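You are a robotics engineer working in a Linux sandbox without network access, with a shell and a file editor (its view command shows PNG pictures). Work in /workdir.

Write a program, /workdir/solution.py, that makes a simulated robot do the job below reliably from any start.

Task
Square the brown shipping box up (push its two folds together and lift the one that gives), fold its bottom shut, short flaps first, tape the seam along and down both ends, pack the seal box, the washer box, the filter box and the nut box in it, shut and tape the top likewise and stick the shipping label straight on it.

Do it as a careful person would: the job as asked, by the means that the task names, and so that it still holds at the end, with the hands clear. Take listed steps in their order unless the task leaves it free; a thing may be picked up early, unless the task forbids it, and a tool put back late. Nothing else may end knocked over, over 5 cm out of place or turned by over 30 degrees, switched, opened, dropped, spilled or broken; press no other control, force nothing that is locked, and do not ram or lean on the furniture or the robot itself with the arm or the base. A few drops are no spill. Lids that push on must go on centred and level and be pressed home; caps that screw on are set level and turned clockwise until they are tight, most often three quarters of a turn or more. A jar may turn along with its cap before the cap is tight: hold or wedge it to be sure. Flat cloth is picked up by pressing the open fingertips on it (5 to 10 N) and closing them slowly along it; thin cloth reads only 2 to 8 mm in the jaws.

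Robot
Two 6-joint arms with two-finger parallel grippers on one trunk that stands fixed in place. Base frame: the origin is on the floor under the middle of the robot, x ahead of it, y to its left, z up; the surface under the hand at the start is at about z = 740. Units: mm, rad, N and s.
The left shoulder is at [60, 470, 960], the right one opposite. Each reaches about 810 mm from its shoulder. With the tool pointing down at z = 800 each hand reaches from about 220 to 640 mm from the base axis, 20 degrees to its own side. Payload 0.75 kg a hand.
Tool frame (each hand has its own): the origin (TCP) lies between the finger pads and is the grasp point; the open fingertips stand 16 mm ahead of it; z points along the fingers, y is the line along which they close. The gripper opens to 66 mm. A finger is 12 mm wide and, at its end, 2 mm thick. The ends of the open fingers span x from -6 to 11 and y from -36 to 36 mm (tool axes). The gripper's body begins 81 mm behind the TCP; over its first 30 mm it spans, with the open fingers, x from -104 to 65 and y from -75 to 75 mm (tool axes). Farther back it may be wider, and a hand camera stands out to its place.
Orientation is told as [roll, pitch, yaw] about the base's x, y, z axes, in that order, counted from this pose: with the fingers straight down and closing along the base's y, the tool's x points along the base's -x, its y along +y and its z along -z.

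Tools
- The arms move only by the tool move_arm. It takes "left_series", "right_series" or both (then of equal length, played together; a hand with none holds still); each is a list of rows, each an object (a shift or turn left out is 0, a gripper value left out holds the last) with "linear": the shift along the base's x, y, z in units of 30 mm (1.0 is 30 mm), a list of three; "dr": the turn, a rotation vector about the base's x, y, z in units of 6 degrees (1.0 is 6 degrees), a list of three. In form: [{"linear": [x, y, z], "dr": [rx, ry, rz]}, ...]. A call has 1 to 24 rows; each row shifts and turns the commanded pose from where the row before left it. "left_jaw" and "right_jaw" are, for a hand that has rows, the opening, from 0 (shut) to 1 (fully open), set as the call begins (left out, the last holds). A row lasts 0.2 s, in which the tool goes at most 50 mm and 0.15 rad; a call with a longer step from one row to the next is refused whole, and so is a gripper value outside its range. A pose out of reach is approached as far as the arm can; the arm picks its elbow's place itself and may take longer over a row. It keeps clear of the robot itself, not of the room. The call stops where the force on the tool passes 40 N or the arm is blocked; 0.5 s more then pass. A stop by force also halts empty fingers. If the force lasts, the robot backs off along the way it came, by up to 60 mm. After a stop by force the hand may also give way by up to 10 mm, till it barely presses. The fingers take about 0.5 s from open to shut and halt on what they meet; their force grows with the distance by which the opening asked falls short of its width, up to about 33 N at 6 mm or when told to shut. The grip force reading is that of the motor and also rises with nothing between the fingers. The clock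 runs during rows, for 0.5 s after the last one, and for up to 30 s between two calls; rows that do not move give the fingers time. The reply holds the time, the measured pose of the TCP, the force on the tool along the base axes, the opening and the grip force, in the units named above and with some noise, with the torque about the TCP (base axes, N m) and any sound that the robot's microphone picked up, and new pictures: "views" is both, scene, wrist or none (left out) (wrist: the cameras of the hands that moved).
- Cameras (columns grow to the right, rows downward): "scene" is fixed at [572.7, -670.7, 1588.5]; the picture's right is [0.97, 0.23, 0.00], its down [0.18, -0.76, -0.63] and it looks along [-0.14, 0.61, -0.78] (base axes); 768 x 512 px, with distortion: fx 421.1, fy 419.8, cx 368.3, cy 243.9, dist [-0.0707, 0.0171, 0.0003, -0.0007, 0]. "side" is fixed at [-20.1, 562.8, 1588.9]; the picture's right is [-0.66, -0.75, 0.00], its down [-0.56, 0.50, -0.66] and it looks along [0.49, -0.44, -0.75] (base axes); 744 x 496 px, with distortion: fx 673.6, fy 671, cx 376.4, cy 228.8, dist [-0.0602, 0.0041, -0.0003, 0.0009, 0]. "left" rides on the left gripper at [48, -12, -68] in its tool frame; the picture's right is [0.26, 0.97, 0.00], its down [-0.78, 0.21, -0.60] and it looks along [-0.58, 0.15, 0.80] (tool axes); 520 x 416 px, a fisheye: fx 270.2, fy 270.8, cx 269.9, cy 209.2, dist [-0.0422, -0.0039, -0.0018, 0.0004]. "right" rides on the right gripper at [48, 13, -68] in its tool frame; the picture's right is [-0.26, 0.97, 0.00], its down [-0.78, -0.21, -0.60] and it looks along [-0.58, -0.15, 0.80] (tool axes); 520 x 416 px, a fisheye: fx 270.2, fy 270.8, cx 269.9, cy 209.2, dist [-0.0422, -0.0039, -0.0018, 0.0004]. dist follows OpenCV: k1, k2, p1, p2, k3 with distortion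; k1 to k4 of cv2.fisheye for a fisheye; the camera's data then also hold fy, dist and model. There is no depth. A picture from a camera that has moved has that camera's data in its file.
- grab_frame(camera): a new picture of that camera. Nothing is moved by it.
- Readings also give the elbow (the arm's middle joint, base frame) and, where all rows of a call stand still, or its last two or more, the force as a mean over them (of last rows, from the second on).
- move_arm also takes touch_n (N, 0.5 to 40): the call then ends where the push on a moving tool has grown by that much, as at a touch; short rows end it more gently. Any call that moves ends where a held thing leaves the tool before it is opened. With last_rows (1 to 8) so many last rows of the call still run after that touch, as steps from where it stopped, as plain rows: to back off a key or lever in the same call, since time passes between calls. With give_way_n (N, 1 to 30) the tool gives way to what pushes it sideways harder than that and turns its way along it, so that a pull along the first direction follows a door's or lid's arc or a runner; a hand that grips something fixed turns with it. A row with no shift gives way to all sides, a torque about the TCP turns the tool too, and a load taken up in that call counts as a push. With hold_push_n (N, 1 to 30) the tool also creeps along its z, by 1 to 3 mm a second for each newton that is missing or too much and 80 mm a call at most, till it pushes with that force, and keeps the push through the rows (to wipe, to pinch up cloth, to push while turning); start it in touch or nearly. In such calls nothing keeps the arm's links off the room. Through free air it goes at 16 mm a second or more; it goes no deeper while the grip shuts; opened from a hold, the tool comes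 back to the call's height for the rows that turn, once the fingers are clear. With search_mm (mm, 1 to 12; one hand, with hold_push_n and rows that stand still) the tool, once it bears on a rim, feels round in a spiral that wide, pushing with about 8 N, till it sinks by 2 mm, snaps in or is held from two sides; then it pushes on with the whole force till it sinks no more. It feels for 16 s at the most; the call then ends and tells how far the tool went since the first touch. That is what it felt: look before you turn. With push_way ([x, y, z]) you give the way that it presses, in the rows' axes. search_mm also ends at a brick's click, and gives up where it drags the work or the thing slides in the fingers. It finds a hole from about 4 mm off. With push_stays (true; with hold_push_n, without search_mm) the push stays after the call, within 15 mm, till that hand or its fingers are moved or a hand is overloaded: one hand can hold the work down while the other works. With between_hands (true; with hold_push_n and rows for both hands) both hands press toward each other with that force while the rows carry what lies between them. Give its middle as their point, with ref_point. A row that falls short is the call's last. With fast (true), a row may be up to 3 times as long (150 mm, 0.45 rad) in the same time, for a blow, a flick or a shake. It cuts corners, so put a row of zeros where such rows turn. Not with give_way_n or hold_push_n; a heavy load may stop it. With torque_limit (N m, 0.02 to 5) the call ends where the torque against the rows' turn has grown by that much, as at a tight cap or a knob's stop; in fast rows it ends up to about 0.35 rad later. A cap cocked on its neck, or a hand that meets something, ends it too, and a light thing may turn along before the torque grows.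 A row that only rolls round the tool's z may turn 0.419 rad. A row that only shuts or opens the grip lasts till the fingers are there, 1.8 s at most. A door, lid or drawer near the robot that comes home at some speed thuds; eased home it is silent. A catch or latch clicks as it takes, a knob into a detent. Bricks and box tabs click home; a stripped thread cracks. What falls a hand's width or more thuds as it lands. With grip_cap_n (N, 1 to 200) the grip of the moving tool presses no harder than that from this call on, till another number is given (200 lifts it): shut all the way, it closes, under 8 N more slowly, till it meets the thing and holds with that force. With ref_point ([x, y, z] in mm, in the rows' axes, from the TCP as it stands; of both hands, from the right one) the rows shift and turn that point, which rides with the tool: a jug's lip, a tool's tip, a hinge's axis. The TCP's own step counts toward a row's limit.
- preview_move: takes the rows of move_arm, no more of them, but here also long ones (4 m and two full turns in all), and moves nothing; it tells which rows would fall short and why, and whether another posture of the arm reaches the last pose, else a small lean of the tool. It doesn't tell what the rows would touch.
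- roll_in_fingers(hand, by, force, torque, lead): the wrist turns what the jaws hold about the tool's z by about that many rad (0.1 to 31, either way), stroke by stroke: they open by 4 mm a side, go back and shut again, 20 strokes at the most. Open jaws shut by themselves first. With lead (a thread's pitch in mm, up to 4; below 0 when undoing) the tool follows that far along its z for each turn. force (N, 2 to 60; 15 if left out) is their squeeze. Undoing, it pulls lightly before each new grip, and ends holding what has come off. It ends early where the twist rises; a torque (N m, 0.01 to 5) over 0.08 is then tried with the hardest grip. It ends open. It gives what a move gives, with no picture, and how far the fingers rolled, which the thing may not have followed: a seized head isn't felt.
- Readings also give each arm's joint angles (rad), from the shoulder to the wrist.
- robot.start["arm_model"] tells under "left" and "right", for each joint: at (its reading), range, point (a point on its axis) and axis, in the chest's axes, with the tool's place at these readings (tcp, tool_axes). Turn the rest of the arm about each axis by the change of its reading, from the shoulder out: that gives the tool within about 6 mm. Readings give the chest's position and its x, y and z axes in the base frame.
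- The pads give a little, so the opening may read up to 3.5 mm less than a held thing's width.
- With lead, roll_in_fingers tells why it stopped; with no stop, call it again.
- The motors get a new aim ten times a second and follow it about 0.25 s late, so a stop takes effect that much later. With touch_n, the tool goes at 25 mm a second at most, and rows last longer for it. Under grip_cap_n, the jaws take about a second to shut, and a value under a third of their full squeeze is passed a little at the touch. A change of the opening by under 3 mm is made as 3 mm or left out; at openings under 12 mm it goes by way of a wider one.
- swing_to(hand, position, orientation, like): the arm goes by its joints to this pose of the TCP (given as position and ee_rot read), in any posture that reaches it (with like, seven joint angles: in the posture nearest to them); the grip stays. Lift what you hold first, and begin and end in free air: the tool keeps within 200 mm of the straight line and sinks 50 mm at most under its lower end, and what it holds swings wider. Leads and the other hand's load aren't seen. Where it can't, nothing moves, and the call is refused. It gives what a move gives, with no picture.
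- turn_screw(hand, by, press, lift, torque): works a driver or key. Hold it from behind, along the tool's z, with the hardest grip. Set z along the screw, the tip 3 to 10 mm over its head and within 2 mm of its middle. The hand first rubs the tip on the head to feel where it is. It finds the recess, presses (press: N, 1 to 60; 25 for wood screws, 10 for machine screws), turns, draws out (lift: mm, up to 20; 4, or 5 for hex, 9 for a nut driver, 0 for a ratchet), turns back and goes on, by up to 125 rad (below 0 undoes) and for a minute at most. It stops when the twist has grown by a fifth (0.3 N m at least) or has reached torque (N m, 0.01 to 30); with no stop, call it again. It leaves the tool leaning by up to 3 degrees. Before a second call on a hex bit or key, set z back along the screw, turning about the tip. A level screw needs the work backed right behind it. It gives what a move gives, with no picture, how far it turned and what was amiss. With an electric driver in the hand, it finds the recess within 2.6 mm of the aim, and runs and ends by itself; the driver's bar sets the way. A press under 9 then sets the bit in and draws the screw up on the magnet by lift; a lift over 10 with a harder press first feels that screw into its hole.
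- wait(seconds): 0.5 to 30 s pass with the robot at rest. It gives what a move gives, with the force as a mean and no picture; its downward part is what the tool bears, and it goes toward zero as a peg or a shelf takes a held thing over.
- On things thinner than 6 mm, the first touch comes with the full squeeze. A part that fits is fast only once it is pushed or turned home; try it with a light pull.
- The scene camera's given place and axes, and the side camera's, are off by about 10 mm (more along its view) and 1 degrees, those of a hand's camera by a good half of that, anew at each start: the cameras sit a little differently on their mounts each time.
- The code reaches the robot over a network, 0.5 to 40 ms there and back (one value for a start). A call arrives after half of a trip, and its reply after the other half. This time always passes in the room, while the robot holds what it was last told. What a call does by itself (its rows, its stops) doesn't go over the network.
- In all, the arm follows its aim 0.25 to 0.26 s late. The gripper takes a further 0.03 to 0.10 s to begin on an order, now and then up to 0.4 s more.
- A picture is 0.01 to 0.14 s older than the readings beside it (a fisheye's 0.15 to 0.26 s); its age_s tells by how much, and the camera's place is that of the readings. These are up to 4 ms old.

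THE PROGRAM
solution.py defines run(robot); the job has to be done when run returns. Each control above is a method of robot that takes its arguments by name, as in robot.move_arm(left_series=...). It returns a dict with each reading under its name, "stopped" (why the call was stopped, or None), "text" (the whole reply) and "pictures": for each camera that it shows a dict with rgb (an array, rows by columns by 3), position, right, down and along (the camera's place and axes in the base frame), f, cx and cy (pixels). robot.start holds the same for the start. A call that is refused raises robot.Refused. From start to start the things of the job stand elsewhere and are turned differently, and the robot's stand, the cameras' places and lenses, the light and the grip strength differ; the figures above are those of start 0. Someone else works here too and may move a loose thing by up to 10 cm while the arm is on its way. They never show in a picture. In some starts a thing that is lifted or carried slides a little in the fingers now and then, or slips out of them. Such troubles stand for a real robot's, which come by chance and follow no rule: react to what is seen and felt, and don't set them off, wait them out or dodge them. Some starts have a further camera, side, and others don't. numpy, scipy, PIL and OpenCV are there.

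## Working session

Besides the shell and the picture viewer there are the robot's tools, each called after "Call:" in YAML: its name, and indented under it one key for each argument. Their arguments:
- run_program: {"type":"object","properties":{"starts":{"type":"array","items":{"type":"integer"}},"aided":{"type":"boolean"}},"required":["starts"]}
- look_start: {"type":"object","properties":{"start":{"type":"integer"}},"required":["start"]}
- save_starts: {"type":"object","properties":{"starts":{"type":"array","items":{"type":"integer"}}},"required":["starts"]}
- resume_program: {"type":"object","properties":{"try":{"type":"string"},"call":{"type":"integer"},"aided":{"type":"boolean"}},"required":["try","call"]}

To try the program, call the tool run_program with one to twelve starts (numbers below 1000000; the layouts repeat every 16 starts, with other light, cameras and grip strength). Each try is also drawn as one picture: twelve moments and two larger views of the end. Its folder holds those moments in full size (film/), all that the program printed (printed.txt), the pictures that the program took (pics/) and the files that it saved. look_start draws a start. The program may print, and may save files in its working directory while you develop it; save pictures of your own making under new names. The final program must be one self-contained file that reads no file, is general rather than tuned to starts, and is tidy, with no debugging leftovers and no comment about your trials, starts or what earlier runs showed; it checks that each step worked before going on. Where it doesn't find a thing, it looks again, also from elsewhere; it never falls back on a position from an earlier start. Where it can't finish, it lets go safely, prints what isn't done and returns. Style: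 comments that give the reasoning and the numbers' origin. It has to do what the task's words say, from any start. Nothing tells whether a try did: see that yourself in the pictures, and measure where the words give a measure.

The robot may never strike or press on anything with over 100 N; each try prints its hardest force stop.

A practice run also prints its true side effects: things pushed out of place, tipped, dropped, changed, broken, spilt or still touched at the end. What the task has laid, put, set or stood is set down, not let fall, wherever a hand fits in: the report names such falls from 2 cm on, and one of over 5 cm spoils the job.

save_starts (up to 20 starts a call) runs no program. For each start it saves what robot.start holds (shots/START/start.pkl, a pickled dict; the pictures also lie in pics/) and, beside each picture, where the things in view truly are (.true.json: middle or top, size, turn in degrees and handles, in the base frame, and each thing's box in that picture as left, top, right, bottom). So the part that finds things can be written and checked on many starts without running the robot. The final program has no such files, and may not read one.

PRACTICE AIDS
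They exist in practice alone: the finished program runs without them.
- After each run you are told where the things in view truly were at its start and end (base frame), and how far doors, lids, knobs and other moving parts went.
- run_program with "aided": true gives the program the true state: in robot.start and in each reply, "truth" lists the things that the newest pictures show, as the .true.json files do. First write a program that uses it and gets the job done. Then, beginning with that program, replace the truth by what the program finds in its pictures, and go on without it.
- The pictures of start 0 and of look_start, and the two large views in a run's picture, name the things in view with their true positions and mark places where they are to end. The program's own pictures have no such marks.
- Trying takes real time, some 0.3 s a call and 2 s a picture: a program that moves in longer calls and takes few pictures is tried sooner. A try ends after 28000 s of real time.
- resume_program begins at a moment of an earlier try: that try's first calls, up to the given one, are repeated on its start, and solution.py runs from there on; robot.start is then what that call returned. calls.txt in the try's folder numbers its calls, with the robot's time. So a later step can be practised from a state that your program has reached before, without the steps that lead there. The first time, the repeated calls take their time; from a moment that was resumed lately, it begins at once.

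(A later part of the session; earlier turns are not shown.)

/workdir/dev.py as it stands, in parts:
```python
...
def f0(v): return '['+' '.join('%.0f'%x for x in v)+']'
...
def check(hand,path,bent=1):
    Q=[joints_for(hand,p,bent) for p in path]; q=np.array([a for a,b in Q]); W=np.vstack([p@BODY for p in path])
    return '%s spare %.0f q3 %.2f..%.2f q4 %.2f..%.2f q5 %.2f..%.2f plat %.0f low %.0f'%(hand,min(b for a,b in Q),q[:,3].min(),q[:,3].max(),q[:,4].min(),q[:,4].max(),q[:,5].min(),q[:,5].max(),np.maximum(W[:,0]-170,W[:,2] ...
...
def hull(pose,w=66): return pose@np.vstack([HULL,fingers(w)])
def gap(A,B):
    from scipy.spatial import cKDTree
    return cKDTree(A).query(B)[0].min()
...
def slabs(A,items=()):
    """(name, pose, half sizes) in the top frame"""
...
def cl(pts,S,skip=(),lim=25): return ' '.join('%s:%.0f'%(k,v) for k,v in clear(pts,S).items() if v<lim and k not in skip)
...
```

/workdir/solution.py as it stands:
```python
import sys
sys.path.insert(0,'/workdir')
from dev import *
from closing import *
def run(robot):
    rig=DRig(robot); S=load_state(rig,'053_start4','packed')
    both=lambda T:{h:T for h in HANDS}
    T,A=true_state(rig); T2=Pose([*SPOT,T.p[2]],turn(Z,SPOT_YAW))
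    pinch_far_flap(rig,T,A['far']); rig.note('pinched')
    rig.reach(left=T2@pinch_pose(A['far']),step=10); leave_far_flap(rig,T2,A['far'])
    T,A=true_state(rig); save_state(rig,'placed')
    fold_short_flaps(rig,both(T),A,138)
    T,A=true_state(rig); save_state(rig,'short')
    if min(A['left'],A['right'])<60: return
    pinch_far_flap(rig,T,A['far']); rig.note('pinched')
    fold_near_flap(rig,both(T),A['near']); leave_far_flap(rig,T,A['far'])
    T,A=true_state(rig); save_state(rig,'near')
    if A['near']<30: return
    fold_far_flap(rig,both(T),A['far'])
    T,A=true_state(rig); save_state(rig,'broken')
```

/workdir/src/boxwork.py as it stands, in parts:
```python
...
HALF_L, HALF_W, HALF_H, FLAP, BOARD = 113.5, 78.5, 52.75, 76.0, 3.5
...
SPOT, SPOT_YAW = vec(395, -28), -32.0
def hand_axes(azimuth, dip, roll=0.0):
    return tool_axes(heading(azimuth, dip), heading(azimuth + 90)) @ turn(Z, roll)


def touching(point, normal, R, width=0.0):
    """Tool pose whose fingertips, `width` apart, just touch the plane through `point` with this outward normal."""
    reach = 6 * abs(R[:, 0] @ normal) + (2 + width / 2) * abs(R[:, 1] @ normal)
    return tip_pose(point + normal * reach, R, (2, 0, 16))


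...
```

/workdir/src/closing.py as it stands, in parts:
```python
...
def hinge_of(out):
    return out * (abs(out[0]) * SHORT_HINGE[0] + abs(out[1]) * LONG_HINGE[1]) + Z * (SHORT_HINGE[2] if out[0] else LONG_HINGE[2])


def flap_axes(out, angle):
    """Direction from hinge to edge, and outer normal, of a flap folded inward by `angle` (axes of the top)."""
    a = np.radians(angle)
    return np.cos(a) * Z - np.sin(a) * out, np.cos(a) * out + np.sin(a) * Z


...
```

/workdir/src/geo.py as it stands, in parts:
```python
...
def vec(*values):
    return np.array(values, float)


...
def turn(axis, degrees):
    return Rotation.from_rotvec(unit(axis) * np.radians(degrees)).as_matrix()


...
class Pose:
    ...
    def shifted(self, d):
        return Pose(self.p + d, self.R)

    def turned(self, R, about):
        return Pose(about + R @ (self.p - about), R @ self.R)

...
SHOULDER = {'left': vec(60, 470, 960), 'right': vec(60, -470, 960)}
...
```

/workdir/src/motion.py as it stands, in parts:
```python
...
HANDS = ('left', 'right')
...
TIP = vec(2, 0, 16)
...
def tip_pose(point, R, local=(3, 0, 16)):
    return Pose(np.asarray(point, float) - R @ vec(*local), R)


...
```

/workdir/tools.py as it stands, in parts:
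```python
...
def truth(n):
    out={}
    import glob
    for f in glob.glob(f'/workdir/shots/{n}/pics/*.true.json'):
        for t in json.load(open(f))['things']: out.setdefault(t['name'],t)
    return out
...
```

```bash
cd /workdir; for r in 021 024 045 047 041 048 050; do echo "=========== $r"; cat runs/${r}_start4/solution.py; done; cat exp1.py
```

```text
=========== 021
import sys
sys.path.insert(0,'/workdir')
from dev import *
def run(robot):
    rig=Rig(robot)
    def frame():
        b=things(rig.reply)['brown shipping box']; return Pose([b['centre'][0],b['centre'][1],0],turn(Z,b['yaw']+90)), b['yaw']+90
    R0=tool_axes(heading(-50,62),heading(40)); l0=vec(3,0,16)
    rig.travel(left=tip_pose([400,-15,800],R0,l0))
    rig.move(left=tip_pose([400,-15,715],R0,l0),step=6,touch_n=8)
    rig.move(left=rig.aim['left'].shifted(-4*Z),step=4)
    rig.move(left=rig.aim['left'].shifted(vec(52,-5,0)),step=8)
    rig.move(left=rig.aim['left'].shifted(60*Z)); rig.anchor('left')
    robot.grab_frame(camera='side'); rig.move(left=rig.aim['left'].shifted(10*Z)); rep(rig,'free',{'left':l0})
    F,a0=frame()
    RL,lL=spat(a0-15,49,1,0); lL=vec(2,-2,16); RR,lR=spat(a0+95,58,1)
    tl=lambda: rig.pose('left')@lL
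    tr=lambda: rig.pose('right')@lR
    L={'left':lL}; Rr={'right':lR}; B={**L,**Rr}
    PL=lambda *p: tip_pose(F@vec(*p),RL,lL)
    PR=lambda *p: tip_pose(F@vec(*p),RR,lR)
    rig.travel(left=PL(-138,-10,850),right=PR(-70,-272,850),jaws={'left':0})
    rig.reach(left=PL(-138,-10,765),right=PR(-70,-272,765))
    rig.move(left=PL(-138,-10,715),step=4,touch_n=8); zl=tl()[2]; rep(rig,'touch',B)
    rig.anchor('left')
    rig.move(right=PR(-70,-272,715),step=4,touch_n=8); zr=tr()[2]
    rig.anchor('right')
    rig.reach(left=PL(-138,-10,zl+12),right=PR(-70,-272,zr+12));
    for x in (-132,-125):
        rig.reach(left=PL(x,-10,zl+5),within=1.5,step=5); rep(rig,'fwd',L)
    rig.move(left=rig.aim['left'].shifted(vec(2,0,-11)),step=4); rep(rig,'press',L)
    F,a0=frame()
    for y in (-266,-257):
        rig.reach(right=PR(-70,y,zr+3),within=1.5,step=5); rep(rig,'in',Rr)
    def arc(th,closed=False):
        a=np.radians(th); r=np.interp(th,[0,30,80],[145,144,138]); x=np.interp(th,[10,60],[-70,-40])
        R,l=spat(a0+95,np.interp(th,[10,50],[58,47]),1)
        if closed: l=vec(2,-2,16); r=125
        return tip_pose(F@vec(x,-110-r*np.cos(a)-3*np.sin(a),zr+2+r*np.sin(a)-3*np.cos(a)*(th>90)),R,l)
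    def go(a,b,c=False): rig.move(right=[arc(t,c) for t in np.linspace(a,b,int(abs(a-b)/8)+2)[1:]],step=12); rep(rig,'to %d'%b,Rr)
    go(0,30); go(30,60); go(60,90)
    robot.grab_frame(camera='side')
    save_state(rig,'up',zl=zl,zr=zr,F=(F.p,F.R),a0=a0)
    go(90,110)
    rig.reply=robot.wait(seconds=25)
    rig.move(right=arc(90)); rig.move(right=rig.aim['right'].shifted(vec(0,-110,30)),step=12); rep(rig,'out',Rr)
    rig.move(right=arc(35,True).shifted(vec(0,-40,30)),jaws={'right':0}); rig.move(right=arc(35,True))
    go(35,130,True); go(130,40,True)
    go(40,130,True); rig.reply=robot.wait(seconds=20); go(130,40,True)
    robot.grab_frame(camera='side');robot.grab_frame(camera='scene')
    save_state(rig,zl=zl,zr=zr,F=(F.p,F.R),a0=a0)
=========== 024
import sys
sys.path.insert(0,'/workdir')
from exp2 import *
def run(robot):
    rig=Rig(robot)
    B=true_box(rig)
    G=pinch_local(25,25,25,-1); G.p[0]-=153.5/2*np.cos(np.radians(B.shear))
    boxes=standup_boxes(B)
    rig.travel(left=(B@G@Pose([0,0,-70])).shifted(20*Z),jaws={'left':66})
    rig.reach(left=B@G@Pose([0,0,-60])); rig.reach(left=B@G,step=15); st(rig,'near',['left'])
    robot.grab_frame(camera='left')
    rig.move(jaws={'left':0},rest=4); st(rig,'grip',['left']); true_box(rig)
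    rig.move(left=boxes[1]@G,step=10); st(rig,'lift',['left']); true_box(rig)
    rig.move(left=[b@G for b in boxes[2:6]],step=20); st(rig,'half',['left']); true_box(rig)
    rig.move(left=[b@G for b in boxes[6:-1]],step=20); st(rig,'up',['left']); true_box(rig)
    save_state(rig,'held')
    rig.move(left=boxes[-1]@G,step=8,rest=2); st(rig,'down',['left']); true_box(rig)
    rig.move(jaws={'left':50},rest=3)
    rig.move(left=rig.aim['left']@Pose([0,0,-70]),step=20); st(rig,'off',['left'])
    B=true_box(rig)
    save_state(rig,'stood')
=========== 045
import sys
sys.path.insert(0,'/workdir')
from exp3 import *
def run(robot):
    rig=DRig(robot); load_state(rig,'029_start4','short')
    B=true_box(rig); T=true_top(B)
    rig.move(**{h:rig.aim[h].shifted(25*Z) for h in HANDS},jaws={'left':40,'right':0})
    T2=Pose([*SPOT,T.p[2]],turn(Z,SPOT_YAW))
    rig.travel(left=far_pinch(T).shifted(70*Z),right=near_pose(T2,-18).shifted(vec(-20,-40,80)))
    rig.reach(left=far_pinch(T))
    rig.move(jaws={'left':0},rest=3); true_box(rig,False)
    rig.reach(left=far_pinch(T2).shifted(2*Z),step=10); true_box(rig,False)
    rig.move(jaws={'left':30},rest=2); rig.reach(left=far_pinch(T2)); 
    B=true_box(rig); T=true_top(B); lag=lagger(rig,T); W=T.R[:,1]
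    rig.reach(left=far_pinch(T),right=near_pose(T,-15))
    rig.move(jaws={'left':0},rest=3); lag('pinched')
    hold=rig.pose('left'); a=-8; shift=0
    for k in range(16):
        to=min(90,a+14); ff=9*min(1,max(0,to)/15)*np.cos(np.radians(to))
        rig.move(right=near_pose(T,to,sink=np.interp(to,[0,20,90],[0,5,12])).shifted(shift*W),left=rig.loaded('left',hold,(-ff*W,vec(0,0,0))),step=8)
        shift=(rig.pose('left').p-hold.p)@W
        tip=T.inv()@(rig.pose('right')@vec(2,0,16)); a=np.degrees(np.arctan2(tip[1]-shift+76.75,tip[2]+1.75)+np.arcsin(6/np.hypot(tip[1]-shift+76.75,tip[2]+1.75)))
        lag('to %.0f a %.0f shift %.0f'%(to,a,shift))
        if to==90: break
    rig.reply=robot.wait(seconds=3); lag('held')
    rig.move(right=[near_pose(T,a).shifted(shift*W) for a in (70,45,20)],step=15)
    rig.move(jaws={'left':30},rest=2); rig.anchor(*HANDS)
    rig.move(left=rig.aim['left'].shifted(60*Z),right=back_stop(T,-25).shifted(40*Z),jaws={'right':60})
    B=true_box(rig,False); T=true_top(B); lag=lagger(rig,T)
    rig.move(left=far_pose(T,-20).shifted(45*Z),jaws={'left':0})
    rig.reach(left=far_pose(T,-18),right=back_stop(T,-15)); lag('start')
    rig.move(right=back_stop(T,3),step=6); lag('backed')
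    rig.follow('left',[far_pose(T,a) for a in (0,8,16,24,34)]); lag('far')
    rig.follow('left',[far_pose(T,a) for a in (46,58,70,82,90,90)]); lag('far')
    rig.reply=robot.wait(seconds=3)
    rig.move(left=[far_pose(T,a) for a in (75,55,35,15)],step=15); lag('back')
    rig.move(left=both_down(T,90),right=back_stop(T,-50).shifted(60*Z),jaws={'left':66})
    B=true_box(rig); T=true_top(B); lag=lagger(rig,T)
    save_state(rig,'broken')
    rig.reach(left=both_down(T,58)); lag('over')
    for z,f in ((25,6),(0,12),(0,18)):
        rig.move(left=rig.loaded('left',both_down(T,z),(-f*Z,TIP)),step=6); lag(z)
    save_state(rig,'held')
    B=true_box(rig); T=true_top(B)
    K=Pose([551.5,-365.5,775]); G=grip_local(52,1,190,-3)
    rig.move(right=rig.aim['right'].shifted(vec(0,-60,40)),jaws={'right':50})
    rig.travel(right=(K@G).shifted(80*Z))
    rig.reach(right=(K@G).shifted(40*Z)); rig.reach(right=K@G,step=10)
    rig.move(jaws={'right':0},rest=4); robot.grab_frame(camera='scene'); rig.reply=robot.wait(seconds=0.5); true_grip(rig)
    rig.travel(right=[(K@G).shifted(110*Z),gun_at(T,190,50,0)@G]); st(rig,'staged',['right'])
    for c in ('scene','side','left','right'): robot.grab_frame(camera=c)
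    rig.reply=robot.wait(seconds=0.5); G=true_grip(rig)
    rig.anchor('right'); rig.reach(right=gun_at(T,145,-55,0)@G); st(rig,'near',['right']); G=true_grip(rig)
    save_state(rig,'ready',T=(T.p,T.R),K=(K.p,K.R))
=========== 047
import sys
sys.path.insert(0,'/workdir')
from exp3 import *
def run(robot):
    rig=DRig(robot); load_state(rig,'045_start4','broken')
    B=true_box(rig); T=true_top(B); lag=lagger(rig,T)
    rig.reach(left=both_down(T,58)); lag('over')
    for z,f in ((25,6),(0,12),(0,16)):
        rig.move(left=rig.loaded('left',both_down(T,z),(-f*Z,TIP)),step=6); lag(z)
    B=true_box(rig); T=true_top(B)
    K=Pose([551.5,-365.5,775]); G=grip_local(52,1,190,-3)
    rig.move(right=rig.aim['right'].shifted(vec(0,-60,40)),jaws={'right':50})
    rig.travel(right=(K@G).shifted(80*Z))
    rig.reach(right=(K@G).shifted(40*Z)); rig.reach(right=K@G,step=10)
    rig.move(jaws={'right':0},rest=4); robot.grab_frame(camera='scene'); rig.reply=robot.wait(seconds=0.5); true_grip(rig)
    rig.travel(right=[(K@G).shifted(110*Z),gun_at(T,160,30,0)@G]); st(rig,'staged',['right'])
    for c in ('scene','side','left','right'): robot.grab_frame(camera=c)
    rig.reply=robot.wait(seconds=0.5); G=true_grip(rig)
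    rig.anchor('right'); rig.reach(right=gun_at(T,145,-57,0)@G); st(rig,'near',['right']); G=true_grip(rig)
    save_state(rig,'ready',T=(T.p,T.R),K=(K.p,K.R),G=(G.p,G.R))
    def go(x,z,tau,fx,fz):
        k=gun_at(T,x,z,tau)
        rig.move(right=rig.loaded('right',k@G,(T.R@vec(fx,0,fz),G.inv().p)),step=6); gunlog(rig,T,G,'%d %d %d'%(x,z,tau))
    for p in [(125,-57,0,0,0),(125,-57,0,-4,0),(125,-57,0,-8,0),(125,-40,0,-8,0),(125,-20,0,-8,0),(125,0,0,-8,0),(121,8,0,-6,-6),(113,12,0,-2,-8),(80,12,5,0,-8),(50,12,10,0,-8),(20,12,15,0,-8),(-10,12,20,0,-8)]:
        go(*p)
    robot.grab_frame(camera='side')
    rig.move(left=both_down(T,25,-95),step=8); lag('lifted'); rig.anchor('left')
    hold=lambda z:side_hold(T,z,-75,60,-60,48,-90)
    rig.move(left=hold(30),jaws={'left':0}); rig.reach(left=hold(15)); lag('over')
    rig.move(left=rig.loaded('left',hold(0),(-12*Z,TIP)),step=6); lag('hold'); robot.grab_frame(camera='left')
    save_state(rig,'side',T=(T.p,T.R),K=(K.p,K.R),G=(G.p,G.R))
    for p in [(-40,12,25,0,-8),(-80,12,35,0,-8),(-113,12,45,0,-8),(-121,8,50,6,-6),(-125,0,53,8,-2),(-125,-20,53,8,0),(-125,-40,53,8,0),(-125,-60,53,8,0),(-125,-60,45,8,0),(-125,-60,35,8,0),(-125,-60,28,8,0)]:
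        go(*p)
        if p[:3] in ((-113,12,45),(-125,-20,53),(-125,-60,53),(-125,-60,28)): robot.grab_frame(camera='side'); robot.grab_frame(camera='scene')
    lag('end'); P(rig.heard); P(list(rig.reply))
    save_state(rig,'cut',T=(T.p,T.R),K=(K.p,K.R),G=(G.p,G.R))
=========== 041
import sys
sys.path.insert(0,'/workdir')
from exp3 import *
def run(robot):
    rig=DRig(robot); S=load_state(rig,'038_start4','ready'); T=Pose(*S['T'])
    robot.grab_frame(camera='side'); rig.reply=robot.wait(seconds=0.5); G=true_grip(rig)
    for p in [(125,-55,0),(110,-55,0),(100,-55,0),(90,-55,0),(80,-55,0),(80,-45,0),(80,-35,0),(90,-20,0),(95,-10,0),(100,-5,0),(95,-3,5),(80,-5,10),(50,-5,15),(20,-5,20),(-10,-5,20)]:
        rig.move(right=gun_at(T,*p,-4)@G,step=6); gunlog(rig,T,G)
        if p[:2] in ((80,-55),(95,-10),(80,-5),(-10,-5)): robot.grab_frame(camera='side')
    robot.grab_frame(camera='left'); robot.grab_frame(camera='scene')
    save_state(rig,'mid',T=(T.p,T.R),G=(G.p,G.R))
=========== 048
import sys
sys.path.insert(0,'/workdir')
from exp3 import *
def run(robot):
    rig=DRig(robot); S=load_state(rig,'047_start4','side'); T=Pose(*S['T']); G=Pose(*S['G']); K=Pose(*S['K'])
    robot.grab_frame(camera='side'); rig.reply=robot.wait(seconds=0.5); lag=lagger(rig,T)
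    def go(x,z,tau,y=-8):
        rig.move(right=gun_at(T,x,z,tau,y)@G,step=6); gunlog(rig,T,G,'%d %d %d'%(x,z,tau))
    for p in [(-50,-10,25),(-95,-10,35),(-125,-8,45),(-135,-2,50),(-145,0,53,-3),(-145,-10,53,0),(-120,-10,53,0),(-100,-10,53,0),(-85,-10,53,0),(-85,-25,53,0),(-85,-40,53,0),(-85,-55,53,0),(-85,-55,45,0),(-85,-55,38,0),(-85,-55,30,0)]:
        go(*p)
        if p[:3] in ((-145,-10,53),(-85,-10,53),(-85,-55,53),(-85,-55,30)): robot.grab_frame(camera='scene')
    go(-150,-55,30,0); go(-160,30,30,0); robot.grab_frame(camera='scene')
    lag('end'); P(rig.heard); P(list(rig.reply))
    save_state(rig,'cut',T=(T.p,T.R),K=(K.p,K.R),G=(G.p,G.R))
=========== 050
import sys
sys.path.insert(0,'/workdir')
from exp4 import *
def run(robot):
    rig=DRig(robot); S=load_state(rig,'048_start4','cut'); T=Pose(*S['T']); G=Pose(*S['G']); K=Pose(*S['K'])
    robot.grab_frame(camera='side'); rig.reply=robot.wait(seconds=0.5); lag=lagger(rig,T)
    rig.move(right=[gun_at(T,-160,70,25)@G,gun_at(T,-60,70,10,-60)@G],left=rig.aim['left'].shifted(vec(-20,40,80)),step=20); extra(rig)
    G0=grip_local(52,1,190,-3)
    robot.grab_frame(camera='scene'); rig.reply=robot.wait(seconds=0.5); G=true_grip(rig)
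    rig.travel(right=[gun_at(T,140,40,0,-100)@G,(K@G0).shifted(110*Z)]); robot.grab_frame(camera='scene'); rig.reply=robot.wait(seconds=0.5); G=true_grip(rig)
    rig.reach(right=(K@G0).shifted(50*Z)); true_grip(rig)
    rig.reach(right=(K@G0).shifted(2*Z),step=8); true_grip(rig); P(things(rig.reply).get('red tape gun'))
    rig.move(jaws={'right':45},rest=3); P(things(rig.reply).get('red tape gun'))
    rig.move(right=rig.aim['right'].shifted(80*Z)); P(things(rig.reply).get('red tape gun'))
    B=true_box(rig); T=true_top(B); B=Pose(B.p,T.R); lag=lagger(rig,B)
    save_state(rig,'returned')
    W=B.R[:,1]
    L=lambda b,s,sq:chuck(b,s,way=-1,sq=sq); R=lambda b,sq:tail(b,az=12,roll=35,sq=sq)
    P(check('right',[R(B,0)]))
    rig.travel(left=L(B,0,-50).shifted(120*Z),right=R(B,-60).shifted(170*Z),jaws={'left':66,'right':0})
    rig.move(left=L(B,0,-40),right=R(B,-40))
    rig.reach(left=L(B,0,-8),right=R(B,-8)); lag('near')
    for sq in (5,15,25):
        rig.move(left=L(B,0,sq),right=R(B,sq),step=5); lag(sq)
    robot.grab_frame(camera='side')
    save_state(rig,'squeezed',B=(B.p,B.R))
    off=lambda s:vec(-25*np.sin(np.pi*s),0,np.interp(s,[0,.2,.7,1],[25,65,65,0]))
    for a,b in ((0,0),(0,.25),(.25,.5),(.5,.75),(.75,1)):
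        ss=np.linspace(a,b,5)[1:]
        rig.move(left=[L(B.shifted(off(s)),s,25) for s in ss],right=[R(B.shifted(off(s)),25) for s in ss],step=12); lag(b); robot.grab_frame(camera='side')
    for z in (-20,-36):
        rig.move(left=L(B.shifted(z*Z),1,25),right=R(B.shifted(z*Z),25),step=6); lag(z)
    E=B.shifted(-36*Z)
    rig.move(left=L(E,1,-20),right=R(E,-20),step=6); lag('off')
    rig.move(left=L(E,1,-50).shifted(60*Z),right=R(E,-50).shifted(60*Z)); true_box(rig)
    save_state(rig,'turned')
from dev import *
PREF={'left':heading(-88,22),'right':heading(92,22)}
def standup_paths(B):
    end=Pose([*SPOT,TABLE+127],turn(Z,SPOT_YAW+90)@np.column_stack([Y,X,-Z]))
    yaw0=np.degrees(np.arctan2(B.R[1,0],B.R[0,0]))
    boxes=[B,B.shifted(15*Z)]
    for s in np.linspace(0,1,10)[1:]:
        R=turn(Z,s*(SPOT_YAW+180-yaw0))@B.R@turn(X,90*s)
        z=TABLE+15+127*abs(R[2,2])+78.5*abs(R[2,1])
        p=B.p+(end.p-B.p)*min(1,1.5*s); boxes.append(Pose([p[0],p[1],z],R))
    boxes.append(boxes[-1].shifted(-17*Z))
    pose=lambda h,b,sq:clamp_pose(b,SIDE[h],(25,-12),Z,PREF[h],sq,SIDE[h])
    return boxes,pose
def short_paths(T):
    ways={}
    al=np.degrees(np.arctan2(T.R[1,0],T.R[0,0]))
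    for h in HANDS:
        o=-SIDE[h]*X; way=[]
        for a in (-25,0,15,30,45,60,75,90,105,120,134):
            R=hand_axes(al,np.interp(a,[0,90],[58,66])) if h=='left' else hand_axes(al+np.interp(a,[30,100],[160,178]),np.interp(a,[0,100],[50,62]))
            way.append(flap_pose(T,o,111.75*o-5.75*Z,0,a,np.interp(a,[45,134],[52,30]),R))
        ways[h]=way
    return ways
def long_paths(T):
    ways={}
    al=np.degrees(np.arctan2(T.R[1,0],T.R[0,0]))
    for h in HANDS:
        o=SIDE[h]*Y; R=hand_axes(al-20,56) if h=='left' else hand_axes(al+98,58)
        ways[h]=[flap_pose(T,o,76.75*o-1.75*Z,0,a,np.interp(a,[30,90],[52,42]),R) for a in (-25,0,15,30,45,60,75,90)]
    return ways
if __name__=='__main__':
    B=Pose([465,45,818.5],np.column_stack([Y,Z,X]))
    boxes,pose=standup_paths(B)
    for h in HANDS: print(check(h,[pose(h,b,10) for b in boxes]), f1(pose(h,B,0).R[:,0]))
    print(boxes[-1].R)
    for z in (919.75,845.5):
        T=Pose([*SPOT,z],turn(Z,SPOT_YAW))
        for f in (short_paths,long_paths):
            for h,w in f(T).items(): print(z,f.__name__,check(h,w))
```

```bash
cd /workdir; cat tools.py py last; cat > tmp/a.py <<'E'
from dev import *
from tools import truth
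for s in range(16):
    t=truth(s); o=[]
    for n in ('seal box','washer box','filter box','nut box'):
        if n not in t: o.append('--'); continue
        c=vec(*t[n]['centre']); d=c[:2]-SHOULDER['left'][:2]; az=np.degrees(np.arctan2(d[1],d[0]))
        o.append('%s r%.0f rel%4.0f'%(f0(c[:2]),np.linalg.norm(d),(t[n]['yaw']-az+90)%180-90))
    print(s,' | '.join(o))
E
./py tmp/a.py
```

```text
import json,pickle,sys
import numpy as np, cv2
def load(n): return pickle.load(open(f'/workdir/shots/{n}/start.pkl','rb'))
def truth(n):
    out={}
    import glob
    for f in glob.glob(f'/workdir/shots/{n}/pics/*.true.json'):
        for t in json.load(open(f))['things']: out.setdefault(t['name'],t)
    return out
def montage(ims,cols,scale=1.0):
    h=max(i.shape[0] for i in ims); w=max(i.shape[1] for i in ims)
    rows=(len(ims)+cols-1)//cols
    M=np.zeros((rows*h,cols*w,3),np.uint8)
    for k,i in enumerate(ims):
        M[(k//cols)*h:(k//cols)*h+i.shape[0],(k%cols)*w:(k%cols)*w+i.shape[1]]=i
    if scale!=1: M=cv2.resize(M,None,fx=scale,fy=scale,interpolation=cv2.INTER_AREA if scale<1 else cv2.INTER_CUBIC)
    return M
def save(p,rgb): cv2.imwrite(p,rgb[...,::-1])
def rd(p): return cv2.imread(p)[...,::-1].copy()
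def label(im,t):
    im=im.copy(); cv2.putText(im,str(t),(4,16),0,0.55,(0,0,0),3); cv2.putText(im,str(t),(4,16),0,0.55,(255,255,0),1); return im
sys.path.insert(0,'/workdir/src')
from geo import *
def plane_view(cam,o,u,v,w,h,s):
    """o: top-left, u: right dir, v: down dir, s px/mm"""
    a,b=np.meshgrid(np.arange(int(w*s))/s,np.arange(int(h*s))/s)
    return cam.resample(np.asarray(o,float)+a[...,None]*np.asarray(u,float)+b[...,None]*np.asarray(v,float))
def grid(im,s,x0,y0,sx=1,sy=1,d=20):
    im=im.copy(); o=im.copy()
    for k in range(0,int(im.shape[1]/s)+1,d):
        cv2.line(o,(int(k*s),0),(int(k*s),im.shape[0]),(0,255,255),1); cv2.putText(im,str(x0+sx*k),(int(k*s)+2,12),0,0.4,(255,255,0),1); cv2.putText(o,str(x0+sx*k),(int(k*s)+2,12),0,0.4,(255,255,0),1)
    for k in range(0,int(im.shape[0]/s)+1,d):
        cv2.line(o,(0,int(k*s)),(im.shape[1],int(k*s)),(0,255,255),1); cv2.putText(im,str(y0+sy*k),(2,int(k*s)+12),0,0.4,(255,255,0),1); cv2.putText(o,str(y0+sy*k),(2,int(k*s)+12),0,0.4,(255,255,0),1)
    return cv2.addWeighted(im,0.7,o,0.3,0)
def gamma(im,g=0.6): return (255*(im/255.)**g).astype(np.uint8)
#!/bin/bash
cd /workdir; PYTHONPATH=/workdir:/workdir/src:$PYTHONPATH exec python3 "$@"
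#!/bin/bash
# newest run dir(s)
cd /workdir/runs; n=$(ls | tail -1 | cut -d_ -f1); for d in ${n}_*; do echo "== $d  ($(wc -l < $d/calls.txt) calls)"; cat $d/log.txt 2>/dev/null | sed 's/ L \[[^]]*\]//; s/ n [0-9]* res [0-9.]*//; s/-0\.0,/0,/g; s/\b0\.0,/0,/g' | cut -c1-${W:-200} | tail -${1:-200}; done
0 [442 400] r388 rel -34 | [513 470] r453 rel -49 | [533 307] r500 rel -28 | [604 377] r552 rel -33
1 [445 306] r418 rel  13 | [465 404] r410 rel  -6 | [572 279] r546 rel   7 | [593 377] r541 rel   1
2 [535 318] r499 rel -68 | [635 322] r594 rel -77 | [539 188] r556 rel -59 | [639 192] r642 rel -59
3 [622 430] r563 rel -12 | [592 334] r549 rel  -7 | [499 470] r439 rel -19 | [468 375] r419 rel  -2
4 [631 421] r573 rel -25 | [579 336] r536 rel -21 | [521 489] r461 rel -35 | [468 405] r413 rel -20
5 [603 293] r571 rel -59 | [504 275] r485 rel -58 | [578 421] r520 rel -75 | [480 403] r425 rel -67
6 [540 552] r487 rel  -5 | [544 452] r484 rel   2 | [410 546] r358 rel -10 | [415 446] r356 rel  10
7 [434 447] r375 rel -84 | [334 447] r275 rel -88 | [434 577] r389 rel  73 | [334 577] r294 rel  72
8 [633 361] r583 rel -36 | [557 296] r527 rel -33 | [548 460] r488 rel -49 | [472 394] r419 rel -36
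9 [623 387] r569 rel  34 | [664 296] r629 rel  37 | [504 334] r464 rel  40 | [545 242] r536 rel  52
10 [672 292] r637 rel -60 | [575 271] r552 rel -60 | [644 419] r586 rel -74 | [547 398] r492 rel -67
11 [567 466] r507 rel   0 | [563 366] r514 rel   7 | [437 471] r377 rel  -3 | [433 371] r386 rel  16
12 [556 424] r498 rel  11 | [564 324] r525 rel  17 | [427 415] r371 rel  12 | [434 315] r405 rel  30
13 [405 257] r405 rel  42 | [391 356] r350 rel  24 | [534 276] r512 rel  29 | [520 375] r470 rel  23
14 [412 472] r352 rel  64 | [500 424] r442 rel  65 | [351 357] r312 rel  82 | [439 310] r411 rel  88
15 [621 311] r583 rel  23 | [629 211] r625 rel  26 | [491 300] r463 rel  26 | [499 200] r515 rel  40
```

View /workdir/start0/pics/000_scene.png

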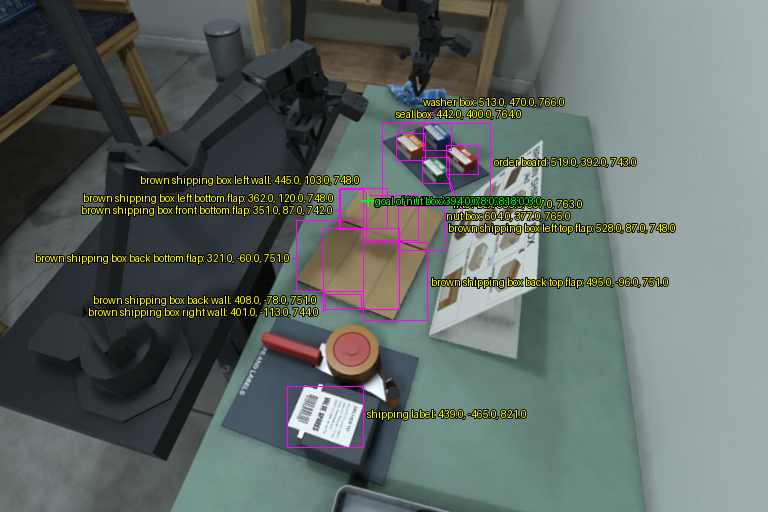

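```bash
cd /workdir; cat > src/packing.py <<'E'
from closing import *

ITEMS = {'seal': (75, 56, 36), 'washer': (80, 50, 40), 'filter': (70, 45, 34), 'nut': (80, 52, 38)}
FLOOR = -98.5
# x, y, height of the underside over the floor, azimuth, lean, dip of the fingers, grip's place along the item
SLOTS = {'seal': (35, -29, 0, -90, -12, 76, 0), 'washer': (0, 43, 0, 0, 12, 76, 0),
         'filter': (-29, -29, 0, -90, 5, 76, 0), 'nut': (-2, -24, 36, -90, 0, 76, 0)}


def item_grip(name):
    """The hand in the axes of an item, whose origin is the middle of its top."""
    dip, along = SLOTS[name][5:]
    return tip_pose(vec(along, 0, -14), hand_axes(0, dip), TIP)


def slot_pose(name):
    x, y, lift, azimuth, lean = SLOTS[name][:5]
    _, width, height = ITEMS[name]
    level = Pose([x, y, FLOOR + lift + height + 2], turn(Z, azimuth))
    lean *= np.sign(level.R[:, 0] @ (X + Y))
    return level @ Pose().turned(turn(X, lean), vec(0, -np.sign(lean) * width / 2, -height))
E
cat > tmp/a.py <<'E'
from dev import *
from packing import *
T=Pose([378,0,845.5],turn(Z,SPOT_YAW))
A=dict(left=0,right=0,near=-45,far=-45)
items=[]
for n in ITEMS:
    S=slot_pose(n); G=item_grip(n); w=ITEMS[n][1]
    for d in (0,40,80):
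        p=(S@G).shifted(d*Z)
        print(n,d,f0(S.p),f0(100*p.R[:,2]),check('left',[T@p]),'|',cl(hull(p,w+9),slabs(A,items)))
    x,y,lift,az=SLOTS[n][:4]; items.append((n,Pose([x,y,FLOOR+lift+ITEMS[n][2]/2],turn(Z,az)),vec(*ITEMS[n])/2))
    print('   high',check('left',[Pose([*(T@S@G).p[:2],965],(T@S@G).R)]))
E
./py tmp/a.py
```

```text
seal 0 [27 -29 -55] [20 -24 -95] left spare 59 q3 0.19..0.19 q4 0.88..0.88 q5 -1.31..-1.31 plat 128 low 834 | near:19 farW:19 far:19
seal 40 [27 -29 -55] [20 -24 -95] left spare 56 q3 0.18..0.18 q4 0.97..0.97 q5 -1.29..-1.29 plat 130 low 874 | 
seal 80 [27 -29 -55] [20 -24 -95] left spare 50 q3 0.17..0.17 q4 1.06..1.06 q5 -1.27..-1.27 plat 138 low 914 | 
   high left spare 26 q3 0.15..0.15 q4 1.33..1.33 q5 -1.22..-1.22 plat 189 low 1007
washer 0 [0 34 -52] [24 20 -95] left spare 80 q3 -0.35..-0.35 q4 0.99..0.99 q5 0.62..0.62 plat 130 low 837 | left:22 nearW:21 near:22 farW:2 far:3 seal:1
washer 40 [0 34 -52] [24 20 -95] left spare 77 q3 -0.34..-0.34 q4 1.07..1.07 q5 0.59..0.59 plat 130 low 877 | left:22 farW:5 far:6
washer 80 [0 34 -52] [24 20 -95] left spare 71 q3 -0.32..-0.32 q4 1.16..1.16 q5 0.55..0.55 plat 130 low 917 | farW:20 far:19
   high left spare 46 q3 -0.30..-0.30 q4 1.41..1.41 q5 0.47..0.47 plat 174 low 1007
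filter 0 [-26 -29 -61] [-8 -24 -97] left spare 55 q3 0.28..0.28 q4 1.18..1.18 q5 -1.28..-1.28 plat 115 low 833 | left:16 near:19 farW:18 far:19 seal:-0
filter 40 [-26 -29 -61] [-8 -24 -97] left spare 52 q3 0.27..0.27 q4 1.26..1.26 q5 -1.26..-1.26 plat 115 low 873 | left:16 seal:25
filter 80 [-26 -29 -61] [-8 -24 -97] left spare 46 q3 0.27..0.27 q4 1.35..1.35 q5 -1.23..-1.23 plat 123 low 913 | 
   high left spare 20 q3 0.26..0.26 q4 1.64..1.64 q5 -1.15..-1.15 plat 188 low 1011
nut 0 [-2 -24 -22] [0 -24 -97] left spare 47 q3 0.24..0.24 q4 1.19..1.19 q5 -1.28..-1.28 plat 129 low 873 | seal:25
nut 40 [-2 -24 -22] [0 -24 -97] left spare 42 q3 0.24..0.24 q4 1.29..1.29 q5 -1.25..-1.25 plat 131 low 913 | 
nut 80 [-2 -24 -22] [0 -24 -97] left spare 33 q3 0.23..0.23 q4 1.39..1.39 q5 -1.23..-1.23 plat 151 low 953 | 
   high left spare 16 q3 0.23..0.23 q4 1.59..1.59 q5 -1.18..-1.18 plat 203 low 1013
```

```bash
cd /workdir; cat > tmp/a.py <<'E'
from dev import *
from packing import *
def deep_pose(hand, angle, roll, lean, y, radius=44):
    out = -SIDE[hand] * X
    R = hand_axes(90-90*SIDE[hand], np.interp(angle,[50,90,150],[64,72,85]), roll)
    dummy = -np.sign(R[1,0])
    R = turn(X, lean*dummy) @ R
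    up, normal = flap_axes(out, angle)
    return touching(hinge_of(out)+radius*up+BOARD/2*normal+y*dummy*Y, normal, R)
A=dict(near=0,far=0)
for z in (919.75,845.5):
  T=Pose([*SPOT,z],turn(Z,SPOT_YAW))
  for h in HANDS:
    for roll in (90,-90):
      for lean,y in ((10,18),):
        path=[deep_pose(h,a,roll,lean,y) for a in (45,60,90,120,152)]
        print(z,roll,lean,y,f0(100*path[-1].R[:,2]),check(h,[T@p for p in path]+[T@path[0].shifted(25*Z)]),'|',' / '.join(cl(hull(p,0),slabs(A),lim=16) for p in path[2:]))
for ra in (90,-90):
  for rb in (90,-90):
    print(ra,rb,[round(gap(hull(deep_pose('left',a,ra,10,18),0),hull(deep_pose('right',a,rb,10,18),0))) for a in (45,60,90,120,152)])
E
./py tmp/a.py; cat runs/029_start4/solution.py; cat runs/029_start4/log.txt | cut -c1-200
```

```text
919.75 90 10 18 [9 -17 -98] left spare 93 q3 -0.14..0.13 q4 0.80..1.10 q5 -1.14..-0.90 plat 130 low 944 | far:14 / far:11 / leftW:5 near:7 far:11
919.75 -90 10 18 [9 17 -98] left spare 76 q3 -0.45..-0.20 q4 1.05..1.32 q5 2.15..2.32 plat 111 low 944 | near:14 / near:11 / leftW:5 near:11 far:7
919.75 90 10 18 [-9 17 -98] right spare -13 q3 0.14..0.51 q4 1.32..1.89 q5 -0.35..-0.27 plat 230 low 944 | near:14 / near:11 / rightW:5 near:11 far:7
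919.75 -90 10 18 [-9 -17 -98] right spare -37 q3 0.04..0.44 q4 1.91..2.18 q5 2.89..3.00 plat 227 low 944 | far:14 / far:11 / rightW:5 near:7 far:11
845.5 90 10 18 [9 -17 -98] left spare 106 q3 -0.18..0.14 q4 0.59..0.92 q5 -1.17..-0.85 plat 68 low 870 | far:14 / far:11 / leftW:5 near:7 far:11
845.5 -90 10 18 [9 17 -98] left spare 89 q3 -0.52..-0.21 q4 0.86..1.14 q5 2.19..2.44 plat 72 low 870 | near:14 / near:11 / leftW:5 near:11 far:7
845.5 90 10 18 [-9 17 -98] right spare 7 q3 0.15..0.48 q4 1.13..1.65 q5 -0.45..-0.34 plat 230 low 870 | near:14 / near:11 / rightW:5 near:11 far:7
845.5 -90 10 18 [-9 -17 -98] right spare -18 q3 0.04..0.41 q4 1.65..2.08 q5 2.88..2.95 plat 227 low 870 | far:14 / far:11 / rightW:5 near:7 far:11
90 90 [116, 92, 53, 35, 42]
90 -90 [116, 92, 53, 35, 42]
-90 90 [116, 92, 53, 35, 42]
-90 -90 [116, 92, 53, 35, 42]
import sys
sys.path.insert(0,'/workdir')
from exp2 import *
def run(robot):
    rig=Rig(robot); load_state(rig,'024_start4','stood')
    B=true_box(rig); T=true_top(B)
    at=lambda a:{h:pad_short(T,h,a,47) for h in HANDS}
    def lag(tag): P(tag,' '.join('%s e%s F%s'%(h[0],f1(T.R.T@(rig.pose(h).p-rig.aim[h].p)),f0(T.R.T@rig.force(h))) for h in HANDS)); extra(rig); true_box(rig,False)
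    def arc(a,b,step=8):
        A=np.linspace(a,b,int(abs(a-b)/12)+2)[1:]; rig.move(**{h:[at(x)[h] for x in A] for h in HANDS},step=step); lag(b)
    rig.move(left=rig.aim['left'].shifted(vec(-20,30,25)),right=rig.aim['right'].shifted(vec(0,-30,140)),jaws={'left':44,'right':44})
    rig.travel(**{h:p.shifted(70*Z) for h,p in at(-18).items()})
    rig.reach(**at(-18)); lag('start')
    arc(-18,45); arc(45,90); arc(90,135); arc(135,150); arc(150,160)
    robot.grab_frame(camera='side')
    rig.reply=robot.wait(seconds=10); lag('held')
    arc(160,70,15)
    arc(70,160,15); rig.reply=robot.wait(seconds=30); rig.reply=robot.wait(seconds=30); lag('held')
    arc(160,70,15)
    rig.move(**{h:rig.aim[h].shifted(60*Z) for h in HANDS}); st(rig,'out')
    rig.reply=robot.wait(seconds=20)
    B=true_box(rig)
    save_state(rig,'short')
   truebox [425.5 -21.6 866.1] L [-0.58, 0.82, -0.0] az 125.4 H [-0.0, -0.0, -1.0] n 9 res 0.8 sh 82 rb=1
start l e[0.0 0.0 0.0] F[11 -0 1] r e[0.0 0.0 0.0] F[-1 -5 0]
   truebox [425.5 -21.5 866.2] L [-0.58, 0.82, -0.0] az 125.4 H [-0.0, -0.0, -1.0] n 10 res 0.8 sh 82 rb=1
45 l e[-2.8 -2.5 4.6] F[-7 -0 8] r e[18.8 5.5 9.6] F[4 3 8]
   truebox [428.3 -22.3 866.1] L [-0.58, 0.82, -0.0] az 125.4 H [0.0, -0.0, -1.0] n 10 res 1.0 sh 82 fb=-3 lb=36 rb=22
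90 l e[1.9 -0.8 15.5] F[-2 -1 12] r e[18.5 6.2 18.2] F[4 4 14]
   truebox [431.0 -24.5 866.1] L [-0.57, 0.82, 0.0] az 125.0 H [-0.0, -0.0, -1.0] n 10 res 0.8 sh 86 bb=-4 fb=-5 lb=71 rb=67
135 l e[1.7 -2.1 7.1] F[-4 -0 3] r e[1.7 2.0 15.0] F[-0 4 9]
   truebox [424.8 -22.9 866.1] L [-0.57, 0.82, 0.0] az 124.6 H [-0.0, -0.0, -1.0] n 10 res 0.4 sh 89 bb=-1 fb=-9 lb=130 rb=125
150 l e[3.4 -2.3 8.7] F[-3 0 3] r e[-3.2 1.7 14.2] F[-1 5 10]
   truebox [423.1 -22.1 866.0] L [-0.57, 0.82, 0.0] az 124.6 H [-0.0, 0.0, -1.0] n 10 res 0.6 sh 90 bb=-1 fb=-10 lb=141 rb=140
160 l e[7.1 -2.2 13.4] F[23 -0 4] r e[-12.6 1.6 17.8] F[-5 8 14]
   truebox [421.5 -19.9 866.1] L [-0.57, 0.82, -0.0] az 124.7 H [-0.0, -0.0, -1.0] n 10 res 0.5 sh 92 bb=-1 fb=-10 lb=141 rb=140
held l e[6.5 -2.4 13.4] F[16 0 5] r e[-13.3 1.5 17.8] F[-5 7 12]
   truebox [421.0 -19.3 866.1] L [-0.57, 0.82, 0.0] az 124.7 H [0.0, 0.0, -1.0] n 10 res 0.6 sh 92 bb=-1 fb=-10 lb=141 rb=140
70 l e[-1.8 -2.1 -2.9] F[6 -0 -1] r e[4.6 0.9 2.5] F[-0 -1 -5]
   truebox [419.1 -24.3 866.3] L [-0.54, 0.84, -0.0] az 122.4 H [-0.0, -0.0, -1.0] n 10 res 0.7 sh 91 bb=-1 fb=-2 lb=85 rb=84
160 l e[4.7 -0.8 13.1] F[22 1 3] r e[-16.4 1.5 18.3] F[-6 9 12]
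   truebox [416.4 -19.2 866.0] L [-0.54, 0.84, 0.0] az 122.6 H [-0.0, -0.0, -1.0] n 10 res 0.6 sh 91 bb=-1 fb=-3 lb=140 rb=139
held l e[1.8 -2.6 13.7] F[10 -0 3] r e[-19.0 -0.1 18.2] F[-6 2 10]
   truebox [414.0 -18.2 866.0] L [-0.54, 0.84, -0.0] az 122.5 H [-0.0, -0.0, -1.0] n 10 res 0.6 sh 92 bb=-1 fb=-3 lb=140 rb=139
70 l e[-2.5 -2.2 -5.4] F[1 0 -4] r e[3.1 1.7 2.8] F[0 -0 -5]
   truebox [415.5 -23.4 866.3] L [-0.52, 0.85, -0.0] az 121.5 H [-0.0, -0.0, -1.0] n 10 res 0.7 sh 90 bb=-1 fb=-1 lb=85 rb=84
out l t239 [393 24 1013] e [-1.3 -0.8 -2.9] 0.4 F [0 1 -5] w44.0 q5 0.99
out r t239 [461 -71 1020] e [6.9 -0.9 4.6] 0.4 F [-1 -1 -4] w44.5 q5 1.36
   truebox [415.5 -23.4 866.3] L [-0.52, 0.85, -0.0] az 121.5 H [-0.0, -0.0, -1.0] n 10 res 0.7 sh 90 bb=-1 fb=-1 lb=85 rb=84
```

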